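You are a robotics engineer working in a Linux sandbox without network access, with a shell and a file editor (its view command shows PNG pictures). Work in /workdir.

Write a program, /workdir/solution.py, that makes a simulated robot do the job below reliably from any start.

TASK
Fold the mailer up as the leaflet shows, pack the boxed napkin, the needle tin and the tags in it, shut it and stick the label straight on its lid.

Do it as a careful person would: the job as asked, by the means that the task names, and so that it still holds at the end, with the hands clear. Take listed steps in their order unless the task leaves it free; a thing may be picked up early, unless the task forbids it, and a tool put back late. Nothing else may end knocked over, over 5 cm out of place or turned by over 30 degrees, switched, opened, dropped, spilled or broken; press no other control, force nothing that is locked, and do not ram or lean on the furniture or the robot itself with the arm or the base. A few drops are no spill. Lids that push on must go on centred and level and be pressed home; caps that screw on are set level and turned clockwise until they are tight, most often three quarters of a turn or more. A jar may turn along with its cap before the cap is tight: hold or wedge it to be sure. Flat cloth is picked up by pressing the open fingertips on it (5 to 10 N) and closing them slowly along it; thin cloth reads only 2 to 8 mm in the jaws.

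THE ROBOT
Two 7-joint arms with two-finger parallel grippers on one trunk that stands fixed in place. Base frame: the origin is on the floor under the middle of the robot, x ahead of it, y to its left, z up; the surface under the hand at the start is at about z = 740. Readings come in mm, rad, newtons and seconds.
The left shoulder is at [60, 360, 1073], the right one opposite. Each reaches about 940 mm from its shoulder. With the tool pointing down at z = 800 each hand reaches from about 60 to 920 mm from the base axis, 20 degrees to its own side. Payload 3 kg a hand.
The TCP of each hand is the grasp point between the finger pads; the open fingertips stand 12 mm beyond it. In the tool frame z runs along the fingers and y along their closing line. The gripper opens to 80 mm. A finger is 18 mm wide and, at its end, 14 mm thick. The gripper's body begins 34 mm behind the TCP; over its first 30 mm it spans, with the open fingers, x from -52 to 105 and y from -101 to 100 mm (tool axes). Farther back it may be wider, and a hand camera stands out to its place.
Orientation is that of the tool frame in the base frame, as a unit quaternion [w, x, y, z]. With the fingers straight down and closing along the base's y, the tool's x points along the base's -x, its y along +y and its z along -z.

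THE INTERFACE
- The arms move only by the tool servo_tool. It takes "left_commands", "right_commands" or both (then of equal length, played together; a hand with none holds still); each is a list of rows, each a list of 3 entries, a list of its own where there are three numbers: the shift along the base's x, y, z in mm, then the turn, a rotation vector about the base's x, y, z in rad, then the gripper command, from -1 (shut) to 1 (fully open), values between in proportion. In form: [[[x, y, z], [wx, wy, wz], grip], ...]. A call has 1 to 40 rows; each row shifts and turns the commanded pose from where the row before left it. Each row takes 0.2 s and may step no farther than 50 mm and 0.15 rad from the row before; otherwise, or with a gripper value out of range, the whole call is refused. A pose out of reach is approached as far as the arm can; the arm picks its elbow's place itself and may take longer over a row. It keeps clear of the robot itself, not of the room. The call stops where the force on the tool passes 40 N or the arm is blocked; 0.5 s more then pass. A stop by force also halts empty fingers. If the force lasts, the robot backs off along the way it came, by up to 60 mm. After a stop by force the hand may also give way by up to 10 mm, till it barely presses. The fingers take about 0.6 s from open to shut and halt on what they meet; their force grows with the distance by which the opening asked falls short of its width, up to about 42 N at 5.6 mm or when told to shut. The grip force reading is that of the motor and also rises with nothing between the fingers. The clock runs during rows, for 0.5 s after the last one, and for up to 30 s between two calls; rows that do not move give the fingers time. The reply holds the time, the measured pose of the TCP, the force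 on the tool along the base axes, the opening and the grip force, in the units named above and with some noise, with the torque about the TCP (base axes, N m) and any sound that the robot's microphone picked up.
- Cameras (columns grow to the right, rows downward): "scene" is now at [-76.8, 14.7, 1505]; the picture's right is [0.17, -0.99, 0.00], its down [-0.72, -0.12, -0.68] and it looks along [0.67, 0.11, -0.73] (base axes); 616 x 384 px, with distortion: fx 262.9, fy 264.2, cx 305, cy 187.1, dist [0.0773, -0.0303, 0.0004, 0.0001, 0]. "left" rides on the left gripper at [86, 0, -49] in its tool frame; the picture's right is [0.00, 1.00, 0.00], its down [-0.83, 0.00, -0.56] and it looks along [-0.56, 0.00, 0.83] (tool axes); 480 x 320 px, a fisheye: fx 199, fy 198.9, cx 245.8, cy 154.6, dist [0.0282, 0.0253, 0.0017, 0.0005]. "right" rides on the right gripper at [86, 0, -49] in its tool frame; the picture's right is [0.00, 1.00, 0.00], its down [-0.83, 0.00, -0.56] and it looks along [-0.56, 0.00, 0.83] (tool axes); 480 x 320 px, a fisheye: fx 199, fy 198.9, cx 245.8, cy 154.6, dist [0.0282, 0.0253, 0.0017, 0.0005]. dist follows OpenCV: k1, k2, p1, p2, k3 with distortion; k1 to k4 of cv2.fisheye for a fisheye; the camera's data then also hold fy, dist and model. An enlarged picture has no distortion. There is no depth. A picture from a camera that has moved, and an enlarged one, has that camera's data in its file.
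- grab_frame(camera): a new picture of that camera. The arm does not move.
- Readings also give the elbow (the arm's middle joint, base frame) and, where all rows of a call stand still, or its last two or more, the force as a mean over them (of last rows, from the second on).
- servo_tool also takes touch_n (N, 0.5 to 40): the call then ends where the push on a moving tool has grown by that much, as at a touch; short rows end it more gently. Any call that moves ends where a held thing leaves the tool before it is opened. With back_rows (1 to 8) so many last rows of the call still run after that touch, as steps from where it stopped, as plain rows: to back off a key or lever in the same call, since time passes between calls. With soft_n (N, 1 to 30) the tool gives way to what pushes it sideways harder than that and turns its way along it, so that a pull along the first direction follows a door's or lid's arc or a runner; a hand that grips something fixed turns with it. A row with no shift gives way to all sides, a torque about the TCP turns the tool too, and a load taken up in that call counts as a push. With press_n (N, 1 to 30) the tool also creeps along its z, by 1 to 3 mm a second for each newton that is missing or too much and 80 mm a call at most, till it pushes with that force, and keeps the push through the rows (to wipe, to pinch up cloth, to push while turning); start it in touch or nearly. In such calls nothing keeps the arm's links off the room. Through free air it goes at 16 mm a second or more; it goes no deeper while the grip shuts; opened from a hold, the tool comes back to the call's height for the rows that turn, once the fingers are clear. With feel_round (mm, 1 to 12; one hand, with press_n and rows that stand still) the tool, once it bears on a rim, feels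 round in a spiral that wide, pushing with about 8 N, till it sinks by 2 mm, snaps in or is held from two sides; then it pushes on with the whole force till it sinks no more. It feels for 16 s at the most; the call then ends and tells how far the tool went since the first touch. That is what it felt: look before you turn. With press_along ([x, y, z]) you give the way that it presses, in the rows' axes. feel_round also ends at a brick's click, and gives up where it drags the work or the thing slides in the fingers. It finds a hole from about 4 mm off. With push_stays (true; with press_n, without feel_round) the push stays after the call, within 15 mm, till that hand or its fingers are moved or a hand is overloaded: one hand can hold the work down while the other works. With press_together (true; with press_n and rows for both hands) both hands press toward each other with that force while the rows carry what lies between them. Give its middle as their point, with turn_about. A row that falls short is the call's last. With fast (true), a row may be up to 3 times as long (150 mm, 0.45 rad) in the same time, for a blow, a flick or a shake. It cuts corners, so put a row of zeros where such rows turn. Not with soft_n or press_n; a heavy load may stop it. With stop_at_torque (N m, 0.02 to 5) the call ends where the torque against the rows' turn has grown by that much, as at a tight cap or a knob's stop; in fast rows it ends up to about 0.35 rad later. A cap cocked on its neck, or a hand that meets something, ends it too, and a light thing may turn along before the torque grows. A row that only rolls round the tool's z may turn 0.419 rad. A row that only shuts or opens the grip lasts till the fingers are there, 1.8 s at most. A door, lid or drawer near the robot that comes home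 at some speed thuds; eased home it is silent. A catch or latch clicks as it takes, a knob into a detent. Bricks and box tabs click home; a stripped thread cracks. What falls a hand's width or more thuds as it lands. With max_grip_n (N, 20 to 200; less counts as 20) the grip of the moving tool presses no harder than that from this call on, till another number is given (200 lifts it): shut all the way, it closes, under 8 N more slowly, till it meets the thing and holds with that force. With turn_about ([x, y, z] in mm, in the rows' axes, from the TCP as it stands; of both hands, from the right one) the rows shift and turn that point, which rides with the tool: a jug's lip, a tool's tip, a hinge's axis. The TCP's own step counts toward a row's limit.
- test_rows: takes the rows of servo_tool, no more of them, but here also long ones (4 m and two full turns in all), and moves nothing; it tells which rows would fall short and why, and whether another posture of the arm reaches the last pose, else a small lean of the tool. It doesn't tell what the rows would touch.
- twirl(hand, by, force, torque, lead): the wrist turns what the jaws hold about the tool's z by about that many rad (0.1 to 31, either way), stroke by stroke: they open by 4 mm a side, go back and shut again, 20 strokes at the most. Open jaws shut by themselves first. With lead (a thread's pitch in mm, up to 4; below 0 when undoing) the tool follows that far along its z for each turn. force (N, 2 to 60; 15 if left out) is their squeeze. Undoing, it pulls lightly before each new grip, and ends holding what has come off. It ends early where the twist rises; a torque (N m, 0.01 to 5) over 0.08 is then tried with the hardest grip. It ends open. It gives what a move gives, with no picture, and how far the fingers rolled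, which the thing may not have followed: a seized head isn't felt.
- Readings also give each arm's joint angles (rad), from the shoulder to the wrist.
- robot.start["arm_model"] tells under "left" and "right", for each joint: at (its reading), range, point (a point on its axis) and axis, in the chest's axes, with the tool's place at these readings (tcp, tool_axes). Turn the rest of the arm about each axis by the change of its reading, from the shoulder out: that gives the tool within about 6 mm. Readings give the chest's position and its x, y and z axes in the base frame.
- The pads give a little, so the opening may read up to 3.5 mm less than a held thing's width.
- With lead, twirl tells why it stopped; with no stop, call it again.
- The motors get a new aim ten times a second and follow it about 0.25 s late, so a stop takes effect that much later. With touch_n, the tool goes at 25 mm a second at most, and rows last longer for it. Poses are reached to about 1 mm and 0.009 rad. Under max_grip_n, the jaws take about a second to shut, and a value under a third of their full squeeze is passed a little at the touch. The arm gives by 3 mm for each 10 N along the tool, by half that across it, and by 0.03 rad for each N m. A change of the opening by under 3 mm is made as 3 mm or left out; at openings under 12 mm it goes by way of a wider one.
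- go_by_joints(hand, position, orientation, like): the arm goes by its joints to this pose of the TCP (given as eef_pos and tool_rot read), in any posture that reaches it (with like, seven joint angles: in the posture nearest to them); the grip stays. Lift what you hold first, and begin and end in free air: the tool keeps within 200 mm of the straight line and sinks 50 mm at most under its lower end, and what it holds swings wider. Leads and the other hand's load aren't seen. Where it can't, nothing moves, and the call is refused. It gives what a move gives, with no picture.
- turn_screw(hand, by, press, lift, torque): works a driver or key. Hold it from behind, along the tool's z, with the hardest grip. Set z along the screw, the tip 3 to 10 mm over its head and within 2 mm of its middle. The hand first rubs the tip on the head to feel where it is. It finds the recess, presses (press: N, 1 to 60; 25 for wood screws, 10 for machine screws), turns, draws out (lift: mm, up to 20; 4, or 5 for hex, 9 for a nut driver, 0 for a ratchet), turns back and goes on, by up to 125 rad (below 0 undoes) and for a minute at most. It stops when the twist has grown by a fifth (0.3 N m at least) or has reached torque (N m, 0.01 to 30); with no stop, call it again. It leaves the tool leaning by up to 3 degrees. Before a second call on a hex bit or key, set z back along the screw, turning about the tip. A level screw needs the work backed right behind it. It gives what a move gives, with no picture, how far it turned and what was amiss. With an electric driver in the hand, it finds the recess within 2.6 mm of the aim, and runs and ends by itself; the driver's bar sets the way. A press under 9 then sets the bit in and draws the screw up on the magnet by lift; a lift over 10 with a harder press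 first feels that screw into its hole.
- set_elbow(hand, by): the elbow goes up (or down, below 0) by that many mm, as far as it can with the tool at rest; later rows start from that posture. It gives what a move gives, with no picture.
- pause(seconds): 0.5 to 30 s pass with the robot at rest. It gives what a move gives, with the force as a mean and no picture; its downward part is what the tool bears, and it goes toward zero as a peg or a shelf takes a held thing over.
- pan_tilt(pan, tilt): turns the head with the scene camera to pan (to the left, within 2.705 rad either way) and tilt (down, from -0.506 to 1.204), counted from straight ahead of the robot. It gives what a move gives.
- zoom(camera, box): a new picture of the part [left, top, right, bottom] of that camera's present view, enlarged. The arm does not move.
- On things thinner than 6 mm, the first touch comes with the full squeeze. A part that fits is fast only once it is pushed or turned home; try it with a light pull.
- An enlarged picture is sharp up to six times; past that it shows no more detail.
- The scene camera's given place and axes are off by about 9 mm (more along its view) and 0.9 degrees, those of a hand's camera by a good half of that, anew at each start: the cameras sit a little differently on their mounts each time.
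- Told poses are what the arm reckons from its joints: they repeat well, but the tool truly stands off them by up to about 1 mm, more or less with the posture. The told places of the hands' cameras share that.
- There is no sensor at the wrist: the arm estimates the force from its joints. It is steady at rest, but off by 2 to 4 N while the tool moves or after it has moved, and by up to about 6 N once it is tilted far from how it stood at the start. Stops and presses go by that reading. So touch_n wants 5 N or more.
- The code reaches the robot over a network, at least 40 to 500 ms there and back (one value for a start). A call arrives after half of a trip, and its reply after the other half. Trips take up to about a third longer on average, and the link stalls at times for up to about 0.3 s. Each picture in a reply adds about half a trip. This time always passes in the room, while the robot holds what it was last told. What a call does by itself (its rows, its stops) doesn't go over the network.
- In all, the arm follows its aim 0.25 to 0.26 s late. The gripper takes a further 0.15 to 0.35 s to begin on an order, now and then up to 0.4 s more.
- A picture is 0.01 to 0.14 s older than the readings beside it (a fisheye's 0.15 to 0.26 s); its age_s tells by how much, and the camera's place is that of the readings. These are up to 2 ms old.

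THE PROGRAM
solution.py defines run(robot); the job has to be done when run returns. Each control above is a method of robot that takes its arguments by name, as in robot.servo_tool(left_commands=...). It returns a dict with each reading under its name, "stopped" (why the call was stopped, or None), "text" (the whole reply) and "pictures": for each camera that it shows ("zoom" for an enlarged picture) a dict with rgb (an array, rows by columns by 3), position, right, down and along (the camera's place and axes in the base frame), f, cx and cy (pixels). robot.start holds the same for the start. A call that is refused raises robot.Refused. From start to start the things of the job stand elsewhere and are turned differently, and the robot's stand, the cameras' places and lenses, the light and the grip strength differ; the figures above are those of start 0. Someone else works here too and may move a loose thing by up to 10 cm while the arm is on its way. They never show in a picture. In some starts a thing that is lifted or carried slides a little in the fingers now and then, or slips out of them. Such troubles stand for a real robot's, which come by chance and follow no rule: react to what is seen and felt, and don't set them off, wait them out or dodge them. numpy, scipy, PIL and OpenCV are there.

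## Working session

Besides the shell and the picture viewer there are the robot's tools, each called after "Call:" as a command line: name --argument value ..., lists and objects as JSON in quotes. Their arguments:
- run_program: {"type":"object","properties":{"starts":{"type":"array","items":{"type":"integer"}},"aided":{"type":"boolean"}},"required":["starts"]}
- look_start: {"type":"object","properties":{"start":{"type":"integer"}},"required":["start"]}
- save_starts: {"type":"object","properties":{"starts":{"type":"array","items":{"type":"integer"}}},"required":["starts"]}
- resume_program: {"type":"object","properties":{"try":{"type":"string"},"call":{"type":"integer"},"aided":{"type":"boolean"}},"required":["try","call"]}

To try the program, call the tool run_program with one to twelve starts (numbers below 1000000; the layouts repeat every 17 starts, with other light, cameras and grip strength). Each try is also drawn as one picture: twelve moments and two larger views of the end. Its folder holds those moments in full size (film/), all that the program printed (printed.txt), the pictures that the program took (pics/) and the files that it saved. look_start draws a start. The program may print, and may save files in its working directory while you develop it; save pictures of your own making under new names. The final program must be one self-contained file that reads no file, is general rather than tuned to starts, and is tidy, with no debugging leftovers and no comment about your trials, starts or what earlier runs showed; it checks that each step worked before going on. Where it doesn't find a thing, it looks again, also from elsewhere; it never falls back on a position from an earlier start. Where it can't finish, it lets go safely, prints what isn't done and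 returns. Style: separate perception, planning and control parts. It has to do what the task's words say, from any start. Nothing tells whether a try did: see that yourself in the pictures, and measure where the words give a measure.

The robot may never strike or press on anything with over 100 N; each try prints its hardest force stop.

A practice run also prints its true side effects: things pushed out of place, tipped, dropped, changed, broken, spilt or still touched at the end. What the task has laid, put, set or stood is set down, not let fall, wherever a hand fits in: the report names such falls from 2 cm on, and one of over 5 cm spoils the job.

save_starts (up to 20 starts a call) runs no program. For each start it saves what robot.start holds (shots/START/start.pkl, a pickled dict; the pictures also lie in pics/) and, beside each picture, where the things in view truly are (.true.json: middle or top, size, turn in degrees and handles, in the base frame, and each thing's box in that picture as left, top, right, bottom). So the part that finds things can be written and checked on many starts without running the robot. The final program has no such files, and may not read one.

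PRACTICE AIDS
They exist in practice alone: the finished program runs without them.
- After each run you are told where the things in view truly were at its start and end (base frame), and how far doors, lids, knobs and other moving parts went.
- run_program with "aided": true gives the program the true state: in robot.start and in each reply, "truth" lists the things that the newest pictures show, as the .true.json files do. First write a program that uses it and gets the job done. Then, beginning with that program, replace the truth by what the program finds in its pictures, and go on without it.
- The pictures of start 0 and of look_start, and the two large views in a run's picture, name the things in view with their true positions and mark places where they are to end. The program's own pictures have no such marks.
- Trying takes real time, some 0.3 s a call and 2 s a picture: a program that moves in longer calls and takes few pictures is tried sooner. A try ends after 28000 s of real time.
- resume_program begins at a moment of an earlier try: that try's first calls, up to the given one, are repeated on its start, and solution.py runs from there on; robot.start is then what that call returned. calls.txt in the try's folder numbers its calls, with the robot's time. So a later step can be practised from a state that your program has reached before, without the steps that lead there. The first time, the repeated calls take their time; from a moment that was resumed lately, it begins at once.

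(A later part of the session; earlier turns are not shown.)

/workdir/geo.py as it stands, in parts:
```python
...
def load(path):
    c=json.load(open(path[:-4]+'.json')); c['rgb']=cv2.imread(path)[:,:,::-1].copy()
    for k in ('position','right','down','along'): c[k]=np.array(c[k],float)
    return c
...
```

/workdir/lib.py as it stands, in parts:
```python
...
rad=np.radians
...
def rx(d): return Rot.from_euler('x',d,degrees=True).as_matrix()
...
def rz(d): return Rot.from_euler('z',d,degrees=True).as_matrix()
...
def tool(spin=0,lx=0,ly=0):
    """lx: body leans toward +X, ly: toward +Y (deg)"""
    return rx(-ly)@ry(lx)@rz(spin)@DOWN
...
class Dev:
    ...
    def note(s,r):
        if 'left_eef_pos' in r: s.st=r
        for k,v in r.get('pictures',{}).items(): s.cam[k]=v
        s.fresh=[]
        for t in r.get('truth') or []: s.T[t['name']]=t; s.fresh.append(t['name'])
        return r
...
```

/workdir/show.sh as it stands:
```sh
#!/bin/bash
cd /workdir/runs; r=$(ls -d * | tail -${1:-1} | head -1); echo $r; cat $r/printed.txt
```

```bash
cd /workdir; cat > model.py <<'EOF'
"""offline model: arms (IK + spheres), hands (point clouds), card panels"""
import numpy as np, cv2
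from lib import *
DH=[(0,333,0),(0,0,-90),(0,316,90),(82.5,0,90),(-82.5,384,-90),(0,0,90),(88,0,90)]
LO=np.array([-2.862,-1.728,-2.862,-3.037,-2.862,0.017,-2.862]); HI=np.array([2.862,1.728,2.862,-0.105,2.862,3.717,2.862])
BASE={'left':np.array([60,360,740.]),'right':np.array([60,-360,740.])}
def std(q): return np.array([-q[0],q[1],-q[2],-q[3],-q[4],np.pi-q[5],-q[6]-np.pi/4])
RX=[rx(a) for _,_,a in DH]; TOOL=rz(45)@rz(180)
def Rz(t): c,s=np.cos(t),np.sin(t); return np.array([[c,-s,0],[s,c,0],[0,0,1.]])
def fk(h,q):
    p=BASE[h].copy(); R=np.eye(3); out=[]
    for (a,d,_),X,t in zip(DH,RX,q):
        p=p+R[:,0]*a; R=R@X@Rz(t); p=p+R[:,2]*d; out.append((p,R))
    return out,(p+R[:,2]*207,R@TOOL)
HOME={'left':std([0.007,-0.014,-0.003,2.222,0,0.934,0.005]),'right':std([0,-0.012,0,2.042,0.003,1.114,0])}
def ik(h,q,p,R,n=12):
    q=q.copy()
    for it in range(n):
        L,(tp,tR)=fk(h,q); e=np.r_[(p-tp)/300,Rot.from_matrix(R@tR.T).as_rotvec()]
        if np.abs(e).max()<5e-4: break
        J=np.array([np.r_[np.cross(Rj[:,2],tp-pj)/300,Rj[:,2]] for pj,Rj in L]).T; w=np.ones(7)
        for _ in range(3):
            Jw=J*w; dq=w*(Jw.T@np.linalg.solve(Jw@Jw.T+2e-3*np.eye(6),e)); bad=((q+dq>HI)|(q+dq<LO))&(w>0)
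            if not bad.any(): break
            w[bad]=0
        q=np.clip(q+dq*min(1,0.3/np.abs(dq).max()),LO,HI)
    return q,np.linalg.norm(e[:3])*300+np.linalg.norm(e[3:])*100
def travel(h,q,wps):
    p,R=fk(h,q)[1]; worst=0; qs=[]
    for w in wps:
        v=Rot.from_matrix(w[1]@R.T).as_rotvec(); n=int(max(np.linalg.norm(w[0]-p)/50,np.linalg.norm(v)/0.2))+1
        for k in range(1,n+1):
            q,e=ik(h,q,p+(w[0]-p)*k/n,Rot.from_rotvec(v*k/n).as_matrix()@R); worst=max(worst,e)
        p,R=w[0],w[1]; qs.append(q)
    return q,worst
SPH={0:[(0,-80,0,58),(0,-30,0,58),(0,0,-120,58),(0,0,-170,58)],1:[(0,0,30,58),(0,0,80,58),(0,-120,0,58),(0,-170,0,58)],2:[(0,0,-60,50),(0,0,-100,58),(80,60,0,55),(80,20,0,55)],
 3:[(0,0,20,55),(0,0,60,55),(-80,95,0,58),(-80,60,0,55)],4:[(0,55,0,50),(0,80,0,48),(0,0,-220,58),(0,45,-180,45),(0,65,-130,40),(0,75,-90,42),(0,80,-50,44)],
 5:[(0,0,0,50),(45,0,0,50),(88,35,0,46),(88,-10,0,46)],6:[(0,0,70,45),(20,40,80,25),(40,20,80,25),(40,60,85,20),(60,40,85,20)]}
def spheres(h,q):
    L,_=fk(h,q); return np.array([np.r_[L[i][0]+L[i][1]@np.array(s[:3],float),s[3]] for i in SPH for s in SPH[i]])
def hand_boxes(w):
    w=w/2; B={}
    for s,k in ((1,'+'),(-1,'-')):
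        B['tip'+k]=(-8.7,8.7,*sorted((s*w,s*(w+14))),-6,12); B['fin'+k]=(-10,10,*sorted((s*(w+6),s*(w+20))),-15,-6); B['root'+k]=(-10.5,10.5,*sorted((s*(w+8),s*(w+25))),-34,-15)
    B['body']=(-23,23,-101,101,-50,-34); B['body2']=(-30,30,-101,101,-105,-50); B['bbox']=(-54,-28,-20,20,-84,-47); B['cam']=(77,110,-15,15,-85,-49); B['rod']=(30,80,-5,5,-100,-70); B['wrist']=(-40,40,-40,40,-220,-105)
    return B
def cloud(b,h=7):
    g=[np.linspace(b[2*i],b[2*i+1],max(2,int((b[2*i+1]-b[2*i])/h)+2)) for i in range(3)]
    P=np.stack(np.meshgrid(*g,indexing='ij'),-1); m=np.ones(P.shape[:3],bool); m[1:-1,1:-1,1:-1]=False
    return P[m]
def sd_box(b,P):
    b=np.array(b,float); q=np.abs(P-(b[0::2]+b[1::2])/2)-(b[1::2]-b[0::2])/2
    return np.linalg.norm(np.maximum(q,0),axis=-1)+np.minimum(q.max(-1),0)
_C={}
def hand_cloud(w):
    w=round(w)
    if w not in _C: _C[w]={k:cloud(b,4 if k[:3] in('tip','fin') else 9) for k,b in hand_boxes(w).items()}
    return _C[w]
def panels(A):
    """A: crease angles by short name -> {name:(origin,R,polygon)} in the mailer frame"""
    g=lambda k:A.get(k,0); out={}
    def add(n,par,piv,ax,poly):
        o,R,_=out[par]; Q=Rot.from_rotvec(np.array(ax,float)*rad(g(n))).as_matrix(); pv=np.array([*piv,0.])
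        out[n]=(o+R@(pv-Q@pv),R@Q,np.array(poly,float))
    out['base']=(np.array([0,0,1.5]),np.eye(3),np.array([(-88,-51.5),(88,-51.5),(88,51.5),(-88,51.5)]))
    add('F','base',(0,-51.5),(-1,0,0),[(-85,-116.5),(85,-116.5),(85,-51.5),(-85,-51.5)])
    add('B','base',(0,51.5),(1,0,0),[(-85,116.5),(85,116.5),(85,51.5),(-85,51.5)])
    add('Lid','B',(0,116.5),(1,0,0),[(-77,116.5),(77,116.5),(77,216.4),(-77,216.4)])
    add('Tuck','Lid',(0,216.4),(1,0,0),[(-73,216.4),(73,216.4),(73,256),(67,270),(53,276),(-53,276),(-67,270),(-73,256)])
    for s,k in ((-1,'l'),(1,'r')):
        ax=(0,-s,0); m=lambda P,t=1:[(s*x,t*y) for x,y in P]; ear=[(85,54),(132,54),(132,98),(108,113.5),(85,113.5)]
        add(k+'fe','F',(s*85,0),ax,m(ear,-1)); add(k+'be','B',(s*85,0),ax,m(ear))
        add(k+'W','Lid',(s*77,0),ax,m([(77,119),(110,135),(133,160),(133,190),(77,210)]))
        add(k+'O','base',(s*88.2,0),ax,m([(88.2,-52),(153.5,-52),(153.5,52),(88.2,52)]))
        add(k+'T',k+'O',(s*153.5,0),ax,m([(153.5,-50),(160.3,-50),(160.3,50),(153.5,50)]))
        add(k+'I',k+'T',(s*160.3,0),ax,m([(160.3,-48),(223.5,-45),(223.5,45),(160.3,48)]))
    return out
def sd_panel(pan,P):
    o,R,poly=pan; q=(P-o)@R; a=poly; b=np.roll(poly,-1,0); e=b-a; n=np.stack([e[:,1],-e[:,0]],1); n/=np.linalg.norm(n,axis=1)[:,None]
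    n*=np.sign(((a-poly.mean(0))*n).sum(1))[:,None]
    d2=(q[:,None,:2]*n-a*n).sum(-1).max(1); dz=np.abs(q[:,2])-1.5
    return np.hypot(np.maximum(d2,0),np.maximum(dz,0))+np.minimum(np.maximum(d2,dz),0)
def M(p,R,off=(0,0,12)): return np.asarray(p,float)-R@np.asarray(off,float),R
def near(pose,w,A,lim=8,skip=()):
    """hand parts near the card/table (mailer frame pose)"""
    p,R=pose[:2]; res={}; PN=panels(A)
    for k,C in hand_cloud(w).items():
        P=C@R.T+p; k=k.rstrip('2')
        for n,dv in [('table',P[:,2].min())]+[(n,sd_panel(pn,P).min()) for n,pn in PN.items()]:
            if dv<lim and n not in skip: res[k+'/'+n]=min(res.get(k+'/'+n,99),dv)
    return ' '.join(f'{k}:{v:.0f}' for k,v in res.items())
def hands_gap(a,wa,b,wb):
    best=(999,'')
    for k,C in hand_cloud(wa).items():
        P=(C@a[1].T+a[0]-b[0])@b[1]
        for n,bx in hand_boxes(wb).items(): best=min(best,(sd_box(bx,P).min(),k+'/'+n))
    return best
def arms_gap(ql,qr):
    S={'left':spheres('left',ql),'right':spheres('right',qr)}; a,b=S['left'],S['right']
    g=(np.linalg.norm(a[:,None,:3]-b[None,:,:3],axis=-1)-a[:,None,3]-b[None,:,3]).min()
    for h,q,o in (('left',ql,'right'),('right',qr,'left')):
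        p,R=fk(h,q)[1]; P=(S[o][:,:3]-p)@R
        for n,bx in hand_boxes(0).items():
            if n in('body2','cam','bbox'): g=min(g,(sd_box(bx,P)-S[o][:,3]).min())
    return g
class Place:
    def __init__(s,x,y,yaw): s.o=np.array([x,y,740.]); s.A=rz(yaw); s.q={h:HOME[h].copy() for h in HOME}; s.pose={}; s.w={}
    def w_(s,ps): return s.o+s.A@ps[0],s.A@ps[1]
    def go(s,h,*poses,w=None):
        s.q[h],e=travel(h,s.q[h],[s.w_(p) for p in poses]); s.pose[h]=poses[-1]
        if w is not None: s.w[h]=w
        s.w.setdefault(h,0); s.e=e; return e
    def lim(s,h): m=np.minimum(s.q[h]-LO,HI-s.q[h]); return f'j{m.argmin()+1}:{m.min():.2f}'
    def rep(s,say,h,A=None,**kw):
        t=f'{say:16s} {h[0]} err{s.e:.0f} {s.lim(h)} arms{arms_gap(s.q["left"],s.q["right"]):.0f}'
        if len(s.pose)==2: g=hands_gap(s.pose['left'],s.w['left'],s.pose['right'],s.w['right']); t+=f' hands{g[0]:.0f}({g[1]})'
        if A is not None: t+=' | '+near(s.pose[h],s.w[h],A,**kw)
        print(t)
EOF
cat > /tmp/t.py <<'EOF'
import sys,pickle; sys.path.insert(0,'/workdir')
from model import *
s=pickle.load(open('/workdir/shots/13/start.pkl','rb'))
for h in HOME:
    p,R=fk(h,std(s[h+'_joint angles']))[1]; print(p,s[h+'_eef_pos'],np.round(R,2).tolist())
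spinL={'back':-90,'cam':90,'flank':0}; spinR={'back':90,'cam':-90,'flank':0}
for sl,ll,sr,lr,dz,D in (('back',0,'back',0,0,97),('back',0,'back',25,0,49),('back',0,'cam',0,0,158),('back',25,'back',0,0,117),('back',25,'back',25,0,12),('cam',0,'cam',0,0,241),('cam',0,'back',0,0,170),('flank',0,'flank',0,0,97),('flank',0,'flank',0,45,152),('back',25,'flank',25,45,83),('back',50,'flank',0,45,29),('cam',0,'cam',25,0,158)):
    P=Place(520,170,-72); P.q={h:std(s[h+'_joint angles']) for h in HOME}
    P.go('left',M([-120,0,200],tool(spinL[sl],-ll)),M([-60,0,10],tool(spinL[sl],-ll)))
    P.go('right',M([300,0,200],tool(spinR[sr],lr)),M([-60+D,0,10+dz],tool(spinR[sr],lr))); P.rep(f'{sl}{ll} {sr}{lr} {dz}','right')
P=Place(556,215,-70); P.q={h:std(s[h+'_joint angles']) for h in HOME}
P.go('left',M([-8,25,6],tool(-90,-25)),w=16); P.go('right',M([0,-124,0],tool(0)),w=44); P.rep('031','right')
P.go('left',M([0,15,5],tool(0,0,15)),w=60); P.go('right',M([46,-146,101],tool(0)),w=44); P.rep('024','right')
EOF
python3 /tmp/t.py
```

```text
[ 576.7  183.3 1035.8] [576.6, 183.8, 1035.0] [[-1.0, -0.0, 0.0], [-0.0, 1.0, -0.0], [-0.0, -0.0, -1.0]]
[ 522.  -377.6 1035.1] [522.0, -342.2, 1035.2] [[-1.0, -0.0, -0.0], [-0.0, 1.0, 0.0], [0.0, 0.0, -1.0]]
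back0 back0 0    r err0 j2:0.86 arms-38 hands-11(bbox/bbox)
back0 back25 0   r err0 j7:0.52 arms-35 hands-10(bbox/bbox)
back0 cam0 0     r err0 j2:0.93 arms17 hands-6(bbox/cam)
back25 back0 0   r err0 j2:0.88 arms3 hands39(bbox/bbox)
back25 back25 0  r err0 j7:0.60 arms-37 hands-9(bbox/body2)
cam0 cam0 0      r err0 j2:0.99 arms96 hands21(cam/cam)
cam0 back0 0     r err0 j2:0.94 arms17 hands6(cam/bbox)
flank0 flank0 0  r err0 j2:0.86 arms-13 hands-24(body2/body2)
flank0 flank0 45 r err0 j2:1.01 arms6 hands-10(body2/body2)
back25 flank25 45 r err0 j2:0.97 arms-8 hands19(bbox/body)
back50 flank0 45 r err0 j2:0.85 arms-35 hands-7(bbox/body)
cam0 cam25 0     r err0 j2:0.94 arms51 hands-7(cam/cam)
031              r err0 j2:0.90 arms-3 hands-6(body/bbox)
024              r err0 j4:1.05 arms10 hands43(cam/bbox)
```

```bash
cd /workdir && ls && cat lib.py && cat model.py
```

```text
__pycache__
geo.py
layouts.py
lib.py
model.py
pics
runs
sheet.py
shots
show.sh
solution.py
start0
view
import numpy as np, cv2, json, os
from scipy.spatial.transform import Rotation as Rot
np.set_printoptions(precision=1,suppress=True,linewidth=200)
rad=np.radians
def R_of(q): return Rot.from_quat([q[1],q[2],q[3],q[0]]).as_matrix()
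def rx(d): return Rot.from_euler('x',d,degrees=True).as_matrix()
def ry(d): return Rot.from_euler('y',d,degrees=True).as_matrix()
def rz(d): return Rot.from_euler('z',d,degrees=True).as_matrix()
def project(c,P):
    d=np.asarray(P,float)-c['position']
    x,y,z=d@c['right'],d@c['down'],d@c['along']
    fy=c.get('fy',c['f'])
    if c.get('model')=='fisheye':
        r=np.hypot(x,y); th=np.arctan2(r,z); k=c['dist']
        td=th*(1+k[0]*th**2+k[1]*th**4+k[2]*th**6+k[3]*th**8); s=td/np.maximum(r,1e-9)
        a,b=x*s,y*s
    else:
        a,b=x/z,y/z
        if c.get('model')=='radial':
            k1,k2,p1,p2,k3=c['dist']; r2=a*a+b*b; m=1+k1*r2+k2*r2**2+k3*r2**3
            a,b=a*m+2*p1*a*b+p2*(r2+2*a*a), b*m+p1*(r2+2*b*b)+2*p2*a*b
    return np.stack([c['f']*a+c['cx'],fy*b+c['cy']],-1)
def G(w): return w/40-1
# tool in mailer frame. spin 0: camera on the -Y side, fingers close along X.
DOWN=np.array([[0,-1,0],[-1,0,0],[0,0,-1.]])
def tool(spin=0,lx=0,ly=0):
    """lx: body leans toward +X, ly: toward +Y (deg)"""
    return rx(-ly)@ry(lx)@rz(spin)@DOWN
SHORT={'mailer front wall':'F','mailer back wall':'B','mailer lid':'Lid','mailer tuck flap':'Tuck'}
for s in ('left','right'):
    for a,b in (('outer wall','O'),('wall top','T'),('inner wall','I'),('front ear','fe'),('back ear','be'),('lid wing','W')):
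        SHORT[f'mailer {s} {a}']=s[0]+b
PIV={'F':(0,-51.5),'B':(0,51.5),'Lid':(0,116.5),'Tuck':(0,216.4)}
for sg,k in ((-1,'l'),(1,'r')):
    for n,(x,y) in {'O':(88.2,0),'T':(153.4,0),'I':(160.2,0),'fe':(85,-84.7),'be':(85,84.7),'W':(76.8,165)}.items(): PIV[k+n]=(sg*x,y)
class Dev:
    def __init__(s,robot):
        s.r=robot; s.st=robot.start; s.T={}; s.cam={}
        s.cmd={}; s.grip={}
        s.note(s.st)
        for h in ('left','right'):
            s.cmd[h]=s.meas(h); w=s.st[h+'_grip_width']; s.grip[h]=1.0 if w>78 else (-1.0 if w<5 else G(w))
        s.o=np.zeros(3); s.A=np.eye(3); s.n=0; s.strict=True
    def note(s,r):
        if 'left_eef_pos' in r: s.st=r
        for k,v in r.get('pictures',{}).items(): s.cam[k]=v
        s.fresh=[]
        for t in r.get('truth') or []: s.T[t['name']]=t; s.fresh.append(t['name'])
        return r
    def frame(s,c=None,yaw=None):
        if c is None:
            m=s.T['mailer']; c=m['centre']; yaw=m['yaw']
            src=[(0,0)];dst=[c[:2]]
            for n in s.fresh:
                k=SHORT.get(n)
                if k in PIV and (k in ('F','B','lO','rO') or all(abs(s.T[x].get('now',0))<1 for x in s.fresh)): src.append(PIV[k]); dst.append(s.T[n]['pivot'][:2])
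            if len(src)>3:
                a=np.array(src,float)@[1,1j]; b=np.array(dst,float)@[1,1j]; q=np.sum(np.conj(a-a.mean())*(b-b.mean()))+np.exp(1j*rad(yaw))*3000; q/=abs(q)
                o=b.mean()-q*a.mean(); c=[o.real,o.imag]; yaw=np.degrees(np.angle(q))
            s.fr=(np.array(c),round(yaw,2))
        s.o=np.array([c[0],c[1],740.]); s.A=rz(yaw)
    def meas(s,h): return np.array(s.st[h+'_eef_pos'],float),R_of(s.st[h+'_tool_rot'])
    def W(s,p,R,off=(0,0,12)):
        """world TCP pose which puts the tool point off at p (mailer frame)"""
        Rw=s.A@R; return s.o+s.A@np.asarray(p,float)-Rw@np.asarray(off,float),Rw
    def tip(s,h,off=(0,0,12)):
        p,R=s.meas(h); return s.A.T@(p+R@np.asarray(off,float)-s.o)
    def F(s,h): return s.A.T@np.array(s.st[h+'_ft_force'])
    def rows(s,h,wps,step,ang):
        out=[]; p,R=s.cmd[h]; g=s.grip[h]; segs=[]
        for w in wps:
            p1,R1=w[0],w[1]; g1=w[2] if len(w)>2 and w[2] is not None else g
            d=p1-p; v=Rot.from_matrix(R1@R.T).as_rotvec()
            segs.append((d,v,g,g1,int(max(np.linalg.norm(d)/step,np.linalg.norm(v)/ang)-1e-6)+1))
            p,R,g=p1,R1,g1
        return segs
    def go(s,left=None,right=None,step=40,ang=0.14,say=None,**kw):
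        plan={h:s.rows(h,w if isinstance(w,list) else [w],step,ang) for h,w in (('left',left),('right',right)) if w is not None}
        nseg=max(len(v) for v in plan.values()); rows={h:[] for h in plan}
        for i in range(nseg):
            n=max(v[i][4] for v in plan.values() if i<len(v))
            for h,v in plan.items():
                if i<len(v):
                    d,w,g0,g1,_=v[i]
                    rows[h]+=[[list(d/n),list(w/n),float(g0+(g1-g0)*(k+1)/n)] for k in range(n)]
                else: rows[h]+=[[[0,0,0],[0,0,0],v[-1][3]]]*n
        N=len(next(iter(rows.values())))
        for i in range(0,N,40):
            r=s.note(s.r.servo_tool(**{h+'_commands':v[i:i+40] for h,v in rows.items()},**kw)); s.n+=1
            for h,v in rows.items():
                p,R=s.cmd[h]
                for d,w,g in v[i:i+40]: p=p+d; R=Rot.from_rotvec(w).as_matrix()@R
                s.cmd[h]=(p,R); s.grip[h]=g
            extra=[l for l in r['text'].split('\n') if not l.startswith(('time','left_','right_','chest','head pan','left joints allow','right joints allow','stops so far'))]
            if extra: print('    !',extra)
            if r['stopped'] or 'press_n' in kw or 'out of reach' in r['text']:
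                for h in rows: s.cmd[h]=s.meas(h)
            if r['stopped']: break
        if say is not None: s.show(say,list(plan))
        if s.strict and ((r['stopped'] and 'touch_n' not in kw) or 'out of reach' in r['text']):
            s.show('ABORT'); s.snap(); raise SystemExit
        return r
    def show(s,say='',hands=('left','right')):
        t=f"{say:14s} t={s.st['time']:.0f}"
        for h in hands: t+=f" | {h[0]} tip{s.tip(h)} lag{s.A.T@(s.meas(h)[0]-s.cmd[h][0])} F{s.F(h)} w{s.st[h+'_grip_width']:.1f}/{s.st[h+'_finger_force']:.0f}"
        print(t,'|',s.angles())
    def angles(s):
        t=' '.join(f"{SHORT[n]}={s.T[n]['now']:.0f}" for n in sorted(s.fresh,key=lambda n:SHORT.get(n,'')) if n in SHORT and abs(s.T[n]['now'])>0.4)
        if 'mailer' in s.fresh:
            m=s.T['mailer']; t+=f" M{s.A.T@(np.array(m['centre'])-s.o)} yaw{m['yaw']:.0f} tilt{m['tilt']}"
        return t
    def snap(s,say='',at=(0,0,30),r=170,cam='scene'):
        if cam not in s.cam or cam!='scene': s.note(s.r.grab_frame(camera=cam))
        c=s.cam[cam]; P=s.o+s.A@np.asarray(at,float); u=project(c,P); k=c['f']*r/np.linalg.norm(P-c['position'])
        H,W=c['rgb'].shape[:2]; kx=k*(1.6 if cam=='scene' else 1)
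        box=[int(max(0,u[0]-kx)),int(max(0,u[1]-k)),int(min(W,u[0]+kx)),int(min(H,u[1]+k))]
        s.note(s.r.zoom(camera=cam,box=box)); print(f'  snap {say}:',s.angles())
    def look(s,cam,say=''):
        s.note(s.r.grab_frame(camera=cam)); print(f'  look {say}:',s.angles())
    def pause(s,t,say=None):
        s.note(s.r.pause(seconds=t))
        if say is not None: s.show(say)
"""offline model: arms (IK + spheres), hands (point clouds), card panels"""
import numpy as np, cv2
from lib import *
DH=[(0,333,0),(0,0,-90),(0,316,90),(82.5,0,90),(-82.5,384,-90),(0,0,90),(88,0,90)]
LO=np.array([-2.862,-1.728,-2.862,-3.037,-2.862,0.017,-2.862]); HI=np.array([2.862,1.728,2.862,-0.105,2.862,3.717,2.862])
BASE={'left':np.array([60,360,740.]),'right':np.array([60,-360,740.])}
def std(q): return np.array([-q[0],q[1],-q[2],-q[3],-q[4],np.pi-q[5],-q[6]-np.pi/4])
RX=[rx(a) for _,_,a in DH]; TOOL=rz(45)@rz(180)
def Rz(t): c,s=np.cos(t),np.sin(t); return np.array([[c,-s,0],[s,c,0],[0,0,1.]])
def fk(h,q):
    p=BASE[h].copy(); R=np.eye(3); out=[]
    for (a,d,_),X,t in zip(DH,RX,q):
        p=p+R[:,0]*a; R=R@X@Rz(t); p=p+R[:,2]*d; out.append((p,R))
    return out,(p+R[:,2]*207,R@TOOL)
HOME={'left':std([0.007,-0.014,-0.003,2.222,0,0.934,0.005]),'right':std([0,-0.012,0,2.042,0.003,1.114,0])}
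def ik(h,q,p,R,n=12):
    q=q.copy()
    for it in range(n):
        L,(tp,tR)=fk(h,q); e=np.r_[(p-tp)/300,Rot.from_matrix(R@tR.T).as_rotvec()]
        if np.abs(e).max()<5e-4: break
        J=np.array([np.r_[np.cross(Rj[:,2],tp-pj)/300,Rj[:,2]] for pj,Rj in L]).T; w=np.ones(7)
        for _ in range(3):
            Jw=J*w; dq=w*(Jw.T@np.linalg.solve(Jw@Jw.T+2e-3*np.eye(6),e)); bad=((q+dq>HI)|(q+dq<LO))&(w>0)
            if not bad.any(): break
            w[bad]=0
        q=np.clip(q+dq*min(1,0.3/np.abs(dq).max()),LO,HI)
    return q,np.linalg.norm(e[:3])*300+np.linalg.norm(e[3:])*100
def travel(h,q,wps):
    p,R=fk(h,q)[1]; worst=0; qs=[]
    for w in wps:
        v=Rot.from_matrix(w[1]@R.T).as_rotvec(); n=int(max(np.linalg.norm(w[0]-p)/50,np.linalg.norm(v)/0.2))+1
        for k in range(1,n+1):
            q,e=ik(h,q,p+(w[0]-p)*k/n,Rot.from_rotvec(v*k/n).as_matrix()@R); worst=max(worst,e)
        p,R=w[0],w[1]; qs.append(q)
    return q,worst
SPH={0:[(0,-80,0,58),(0,-30,0,58),(0,0,-120,58),(0,0,-170,58)],1:[(0,0,30,58),(0,0,80,58),(0,-120,0,58),(0,-170,0,58)],2:[(0,0,-60,50),(0,0,-100,58),(80,60,0,55),(80,20,0,55)],
 3:[(0,0,20,55),(0,0,60,55),(-80,95,0,58),(-80,60,0,55)],4:[(0,55,0,50),(0,80,0,48),(0,0,-220,58),(0,45,-180,45),(0,65,-130,40),(0,75,-90,42),(0,80,-50,44)],
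 5:[(0,0,0,50),(45,0,0,50),(88,35,0,46),(88,-10,0,46)],6:[(0,0,70,45),(20,40,80,25),(40,20,80,25),(40,60,85,20),(60,40,85,20)]}
def spheres(h,q):
    L,_=fk(h,q); return np.array([np.r_[L[i][0]+L[i][1]@np.array(s[:3],float),s[3]] for i in SPH for s in SPH[i]])
def hand_boxes(w):
    w=w/2; B={}
    for s,k in ((1,'+'),(-1,'-')):
        B['tip'+k]=(-8.7,8.7,*sorted((s*w,s*(w+14))),-6,12); B['fin'+k]=(-10,10,*sorted((s*(w+6),s*(w+20))),-15,-6); B['root'+k]=(-10.5,10.5,*sorted((s*(w+8),s*(w+25))),-34,-15)
    B['body']=(-23,23,-101,101,-50,-34); B['body2']=(-30,30,-101,101,-105,-50); B['bbox']=(-54,-28,-20,20,-84,-47); B['cam']=(77,110,-15,15,-85,-49); B['rod']=(30,80,-5,5,-100,-70); B['wrist']=(-40,40,-40,40,-220,-105)
    return B
def cloud(b,h=7):
    g=[np.linspace(b[2*i],b[2*i+1],max(2,int((b[2*i+1]-b[2*i])/h)+2)) for i in range(3)]
    P=np.stack(np.meshgrid(*g,indexing='ij'),-1); m=np.ones(P.shape[:3],bool); m[1:-1,1:-1,1:-1]=False
    return P[m]
def sd_box(b,P):
    b=np.array(b,float); q=np.abs(P-(b[0::2]+b[1::2])/2)-(b[1::2]-b[0::2])/2
    return np.linalg.norm(np.maximum(q,0),axis=-1)+np.minimum(q.max(-1),0)
_C={}
def hand_cloud(w):
    w=round(w)
    if w not in _C: _C[w]={k:cloud(b,4 if k[:3] in('tip','fin') else 9) for k,b in hand_boxes(w).items()}
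    return _C[w]
def panels(A):
    """A: crease angles by short name -> {name:(origin,R,polygon)} in the mailer frame"""
    g=lambda k:A.get(k,0); out={}
    def add(n,par,piv,ax,poly):
        o,R,_=out[par]; Q=Rot.from_rotvec(np.array(ax,float)*rad(g(n))).as_matrix(); pv=np.array([*piv,0.])
        out[n]=(o+R@(pv-Q@pv),R@Q,np.array(poly,float))
    out['base']=(np.array([0,0,1.5]),np.eye(3),np.array([(-88,-51.5),(88,-51.5),(88,51.5),(-88,51.5)]))
    add('F','base',(0,-51.5),(-1,0,0),[(-85,-116.5),(85,-116.5),(85,-51.5),(-85,-51.5)])
    add('B','base',(0,51.5),(1,0,0),[(-85,116.5),(85,116.5),(85,51.5),(-85,51.5)])
    add('Lid','B',(0,116.5),(1,0,0),[(-77,116.5),(77,116.5),(77,216.4),(-77,216.4)])
    add('Tuck','Lid',(0,216.4),(1,0,0),[(-73,216.4),(73,216.4),(73,256),(67,270),(53,276),(-53,276),(-67,270),(-73,256)])
    for s,k in ((-1,'l'),(1,'r')):
        ax=(0,-s,0); m=lambda P,t=1:[(s*x,t*y) for x,y in P]; ear=[(85,54),(132,54),(132,98),(108,113.5),(85,113.5)]
        add(k+'fe','F',(s*85,0),ax,m(ear,-1)); add(k+'be','B',(s*85,0),ax,m(ear))
        add(k+'W','Lid',(s*77,0),ax,m([(77,119),(110,135),(133,160),(133,190),(77,210)]))
        add(k+'O','base',(s*88.2,0),ax,m([(88.2,-52),(153.5,-52),(153.5,52),(88.2,52)]))
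        add(k+'T',k+'O',(s*153.5,0),ax,m([(153.5,-50),(160.3,-50),(160.3,50),(153.5,50)]))
        add(k+'I',k+'T',(s*160.3,0),ax,m([(160.3,-48),(223.5,-45),(223.5,45),(160.3,48)]))
    return out
def sd_panel(pan,P):
    o,R,poly=pan; q=(P-o)@R; a=poly; b=np.roll(poly,-1,0); e=b-a; n=np.stack([e[:,1],-e[:,0]],1); n/=np.linalg.norm(n,axis=1)[:,None]
    n*=np.sign(((a-poly.mean(0))*n).sum(1))[:,None]
    d2=(q[:,None,:2]*n-a*n).sum(-1).max(1); dz=np.abs(q[:,2])-1.5
    return np.hypot(np.maximum(d2,0),np.maximum(dz,0))+np.minimum(np.maximum(d2,dz),0)
def M(p,R,off=(0,0,12)): return np.asarray(p,float)-R@np.asarray(off,float),R
def near(pose,w,A,lim=8,skip=()):
    """hand parts near the card/table (mailer frame pose)"""
    p,R=pose[:2]; res={}; PN=panels(A)
    for k,C in hand_cloud(w).items():
        P=C@R.T+p; k=k.rstrip('2')
        for n,dv in [('table',P[:,2].min())]+[(n,sd_panel(pn,P).min()) for n,pn in PN.items()]:
            if dv<lim and n not in skip: res[k+'/'+n]=min(res.get(k+'/'+n,99),dv)
    return ' '.join(f'{k}:{v:.0f}' for k,v in res.items())
def hands_gap(a,wa,b,wb):
    best=(999,'')
    for k,C in hand_cloud(wa).items():
        P=(C@a[1].T+a[0]-b[0])@b[1]
        for n,bx in hand_boxes(wb).items(): best=min(best,(sd_box(bx,P).min(),k+'/'+n))
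    return best
def arms_gap(ql,qr):
    S={'left':spheres('left',ql),'right':spheres('right',qr)}; a,b=S['left'],S['right']
    g=(np.linalg.norm(a[:,None,:3]-b[None,:,:3],axis=-1)-a[:,None,3]-b[None,:,3]).min()
    for h,q,o in (('left',ql,'right'),('right',qr,'left')):
        p,R=fk(h,q)[1]; P=(S[o][:,:3]-p)@R
        for n,bx in hand_boxes(0).items():
            if n in('body2','cam','bbox'): g=min(g,(sd_box(bx,P)-S[o][:,3]).min())
    return g
class Place:
    def __init__(s,x,y,yaw): s.o=np.array([x,y,740.]); s.A=rz(yaw); s.q={h:HOME[h].copy() for h in HOME}; s.pose={}; s.w={}
    def w_(s,ps): return s.o+s.A@ps[0],s.A@ps[1]
    def go(s,h,*poses,w=None):
        s.q[h],e=travel(h,s.q[h],[s.w_(p) for p in poses]); s.pose[h]=poses[-1]
        if w is not None: s.w[h]=w
        s.w.setdefault(h,0); s.e=e; return e
    def lim(s,h): m=np.minimum(s.q[h]-LO,HI-s.q[h]); return f'j{m.argmin()+1}:{m.min():.2f}'
    def rep(s,say,h,A=None,**kw):
        t=f'{say:16s} {h[0]} err{s.e:.0f} {s.lim(h)} arms{arms_gap(s.q["left"],s.q["right"]):.0f}'
        if len(s.pose)==2: g=hands_gap(s.pose['left'],s.w['left'],s.pose['right'],s.w['right']); t+=f' hands{g[0]:.0f}({g[1]})'
        if A is not None: t+=' | '+near(s.pose[h],s.w[h],A,**kw)
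        print(t)
```

View /workdir/start0/pics/000_scene.png

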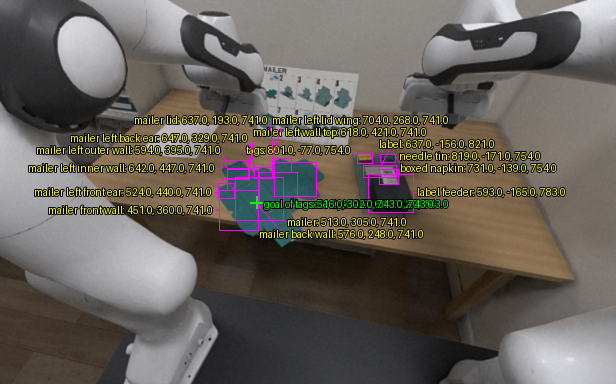

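```bash
cd /workdir && cat solution.py && ls runs && ls runs/031_start14 && cat runs/031_start14/printed.txt | head -40 && python3 -c "
import json
t=json.load(open('shots/14/pics/000_scene.true.json'))
for x in (t if isinstance(t,list) else t.get('things',t)): print(x)
" | cut -c1-420; nproc; python3 -c "import mujoco" 
```

```text
import sys; sys.path.insert(0,'/workdir')
from lib import *
def run(robot):
    try: go(Dev(robot))
    except SystemExit: pass
def go(d):
    d.frame()
    RL=tool(-90,-25,0)
    d.go(left=[d.W([-8,25,100],RL)+(G(16),),d.W([-8,25,16],RL)])
    d.go(left=d.W([-8,25,-1],RL),step=2,say='hold')
    R=tool(0,0,0); X=0
    def P(Y,z): return d.W([X,Y-8.7,z],R)
    d.go(right=[d.W([140,-160,100],R)+(G(44),),P(-140,15),P(-125,15)],say='above')
    d.go(right=P(-122,-2),step=2,say='table')
    d.go(right=P(-122,-0.3),step=2,say='hover')
    for y in (-116,-112,-109):
        d.go(right=P(y,-0.3),step=1,say=f'y{y}')
    r=57.5
    for a in (4,8,12,16,22,30,40,50):
        d.go(right=P(-51.5-r*np.cos(rad(a)),-0.3+62*np.sin(rad(a))),step=3,say=f'a{a}')
        if a>15: r+=1.5
    d.show()
    d.snap()
002_start7
003_start7
004_start10
005_start10
006_start10
007_start10
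008_start10
009_start10
010_start10
011_start10
012_start13
013_start13
014_start13
015_start14
016_start14
017_start14
018_start14
019_start14
020_start14
021_start14
022_start13
023_start13
024_start13
025_start13
026_start13
027_start13
028_start13
029_start14
030_start14
031_start13
2ls: cannot access 'runs/031_start14': No such file or directory
```

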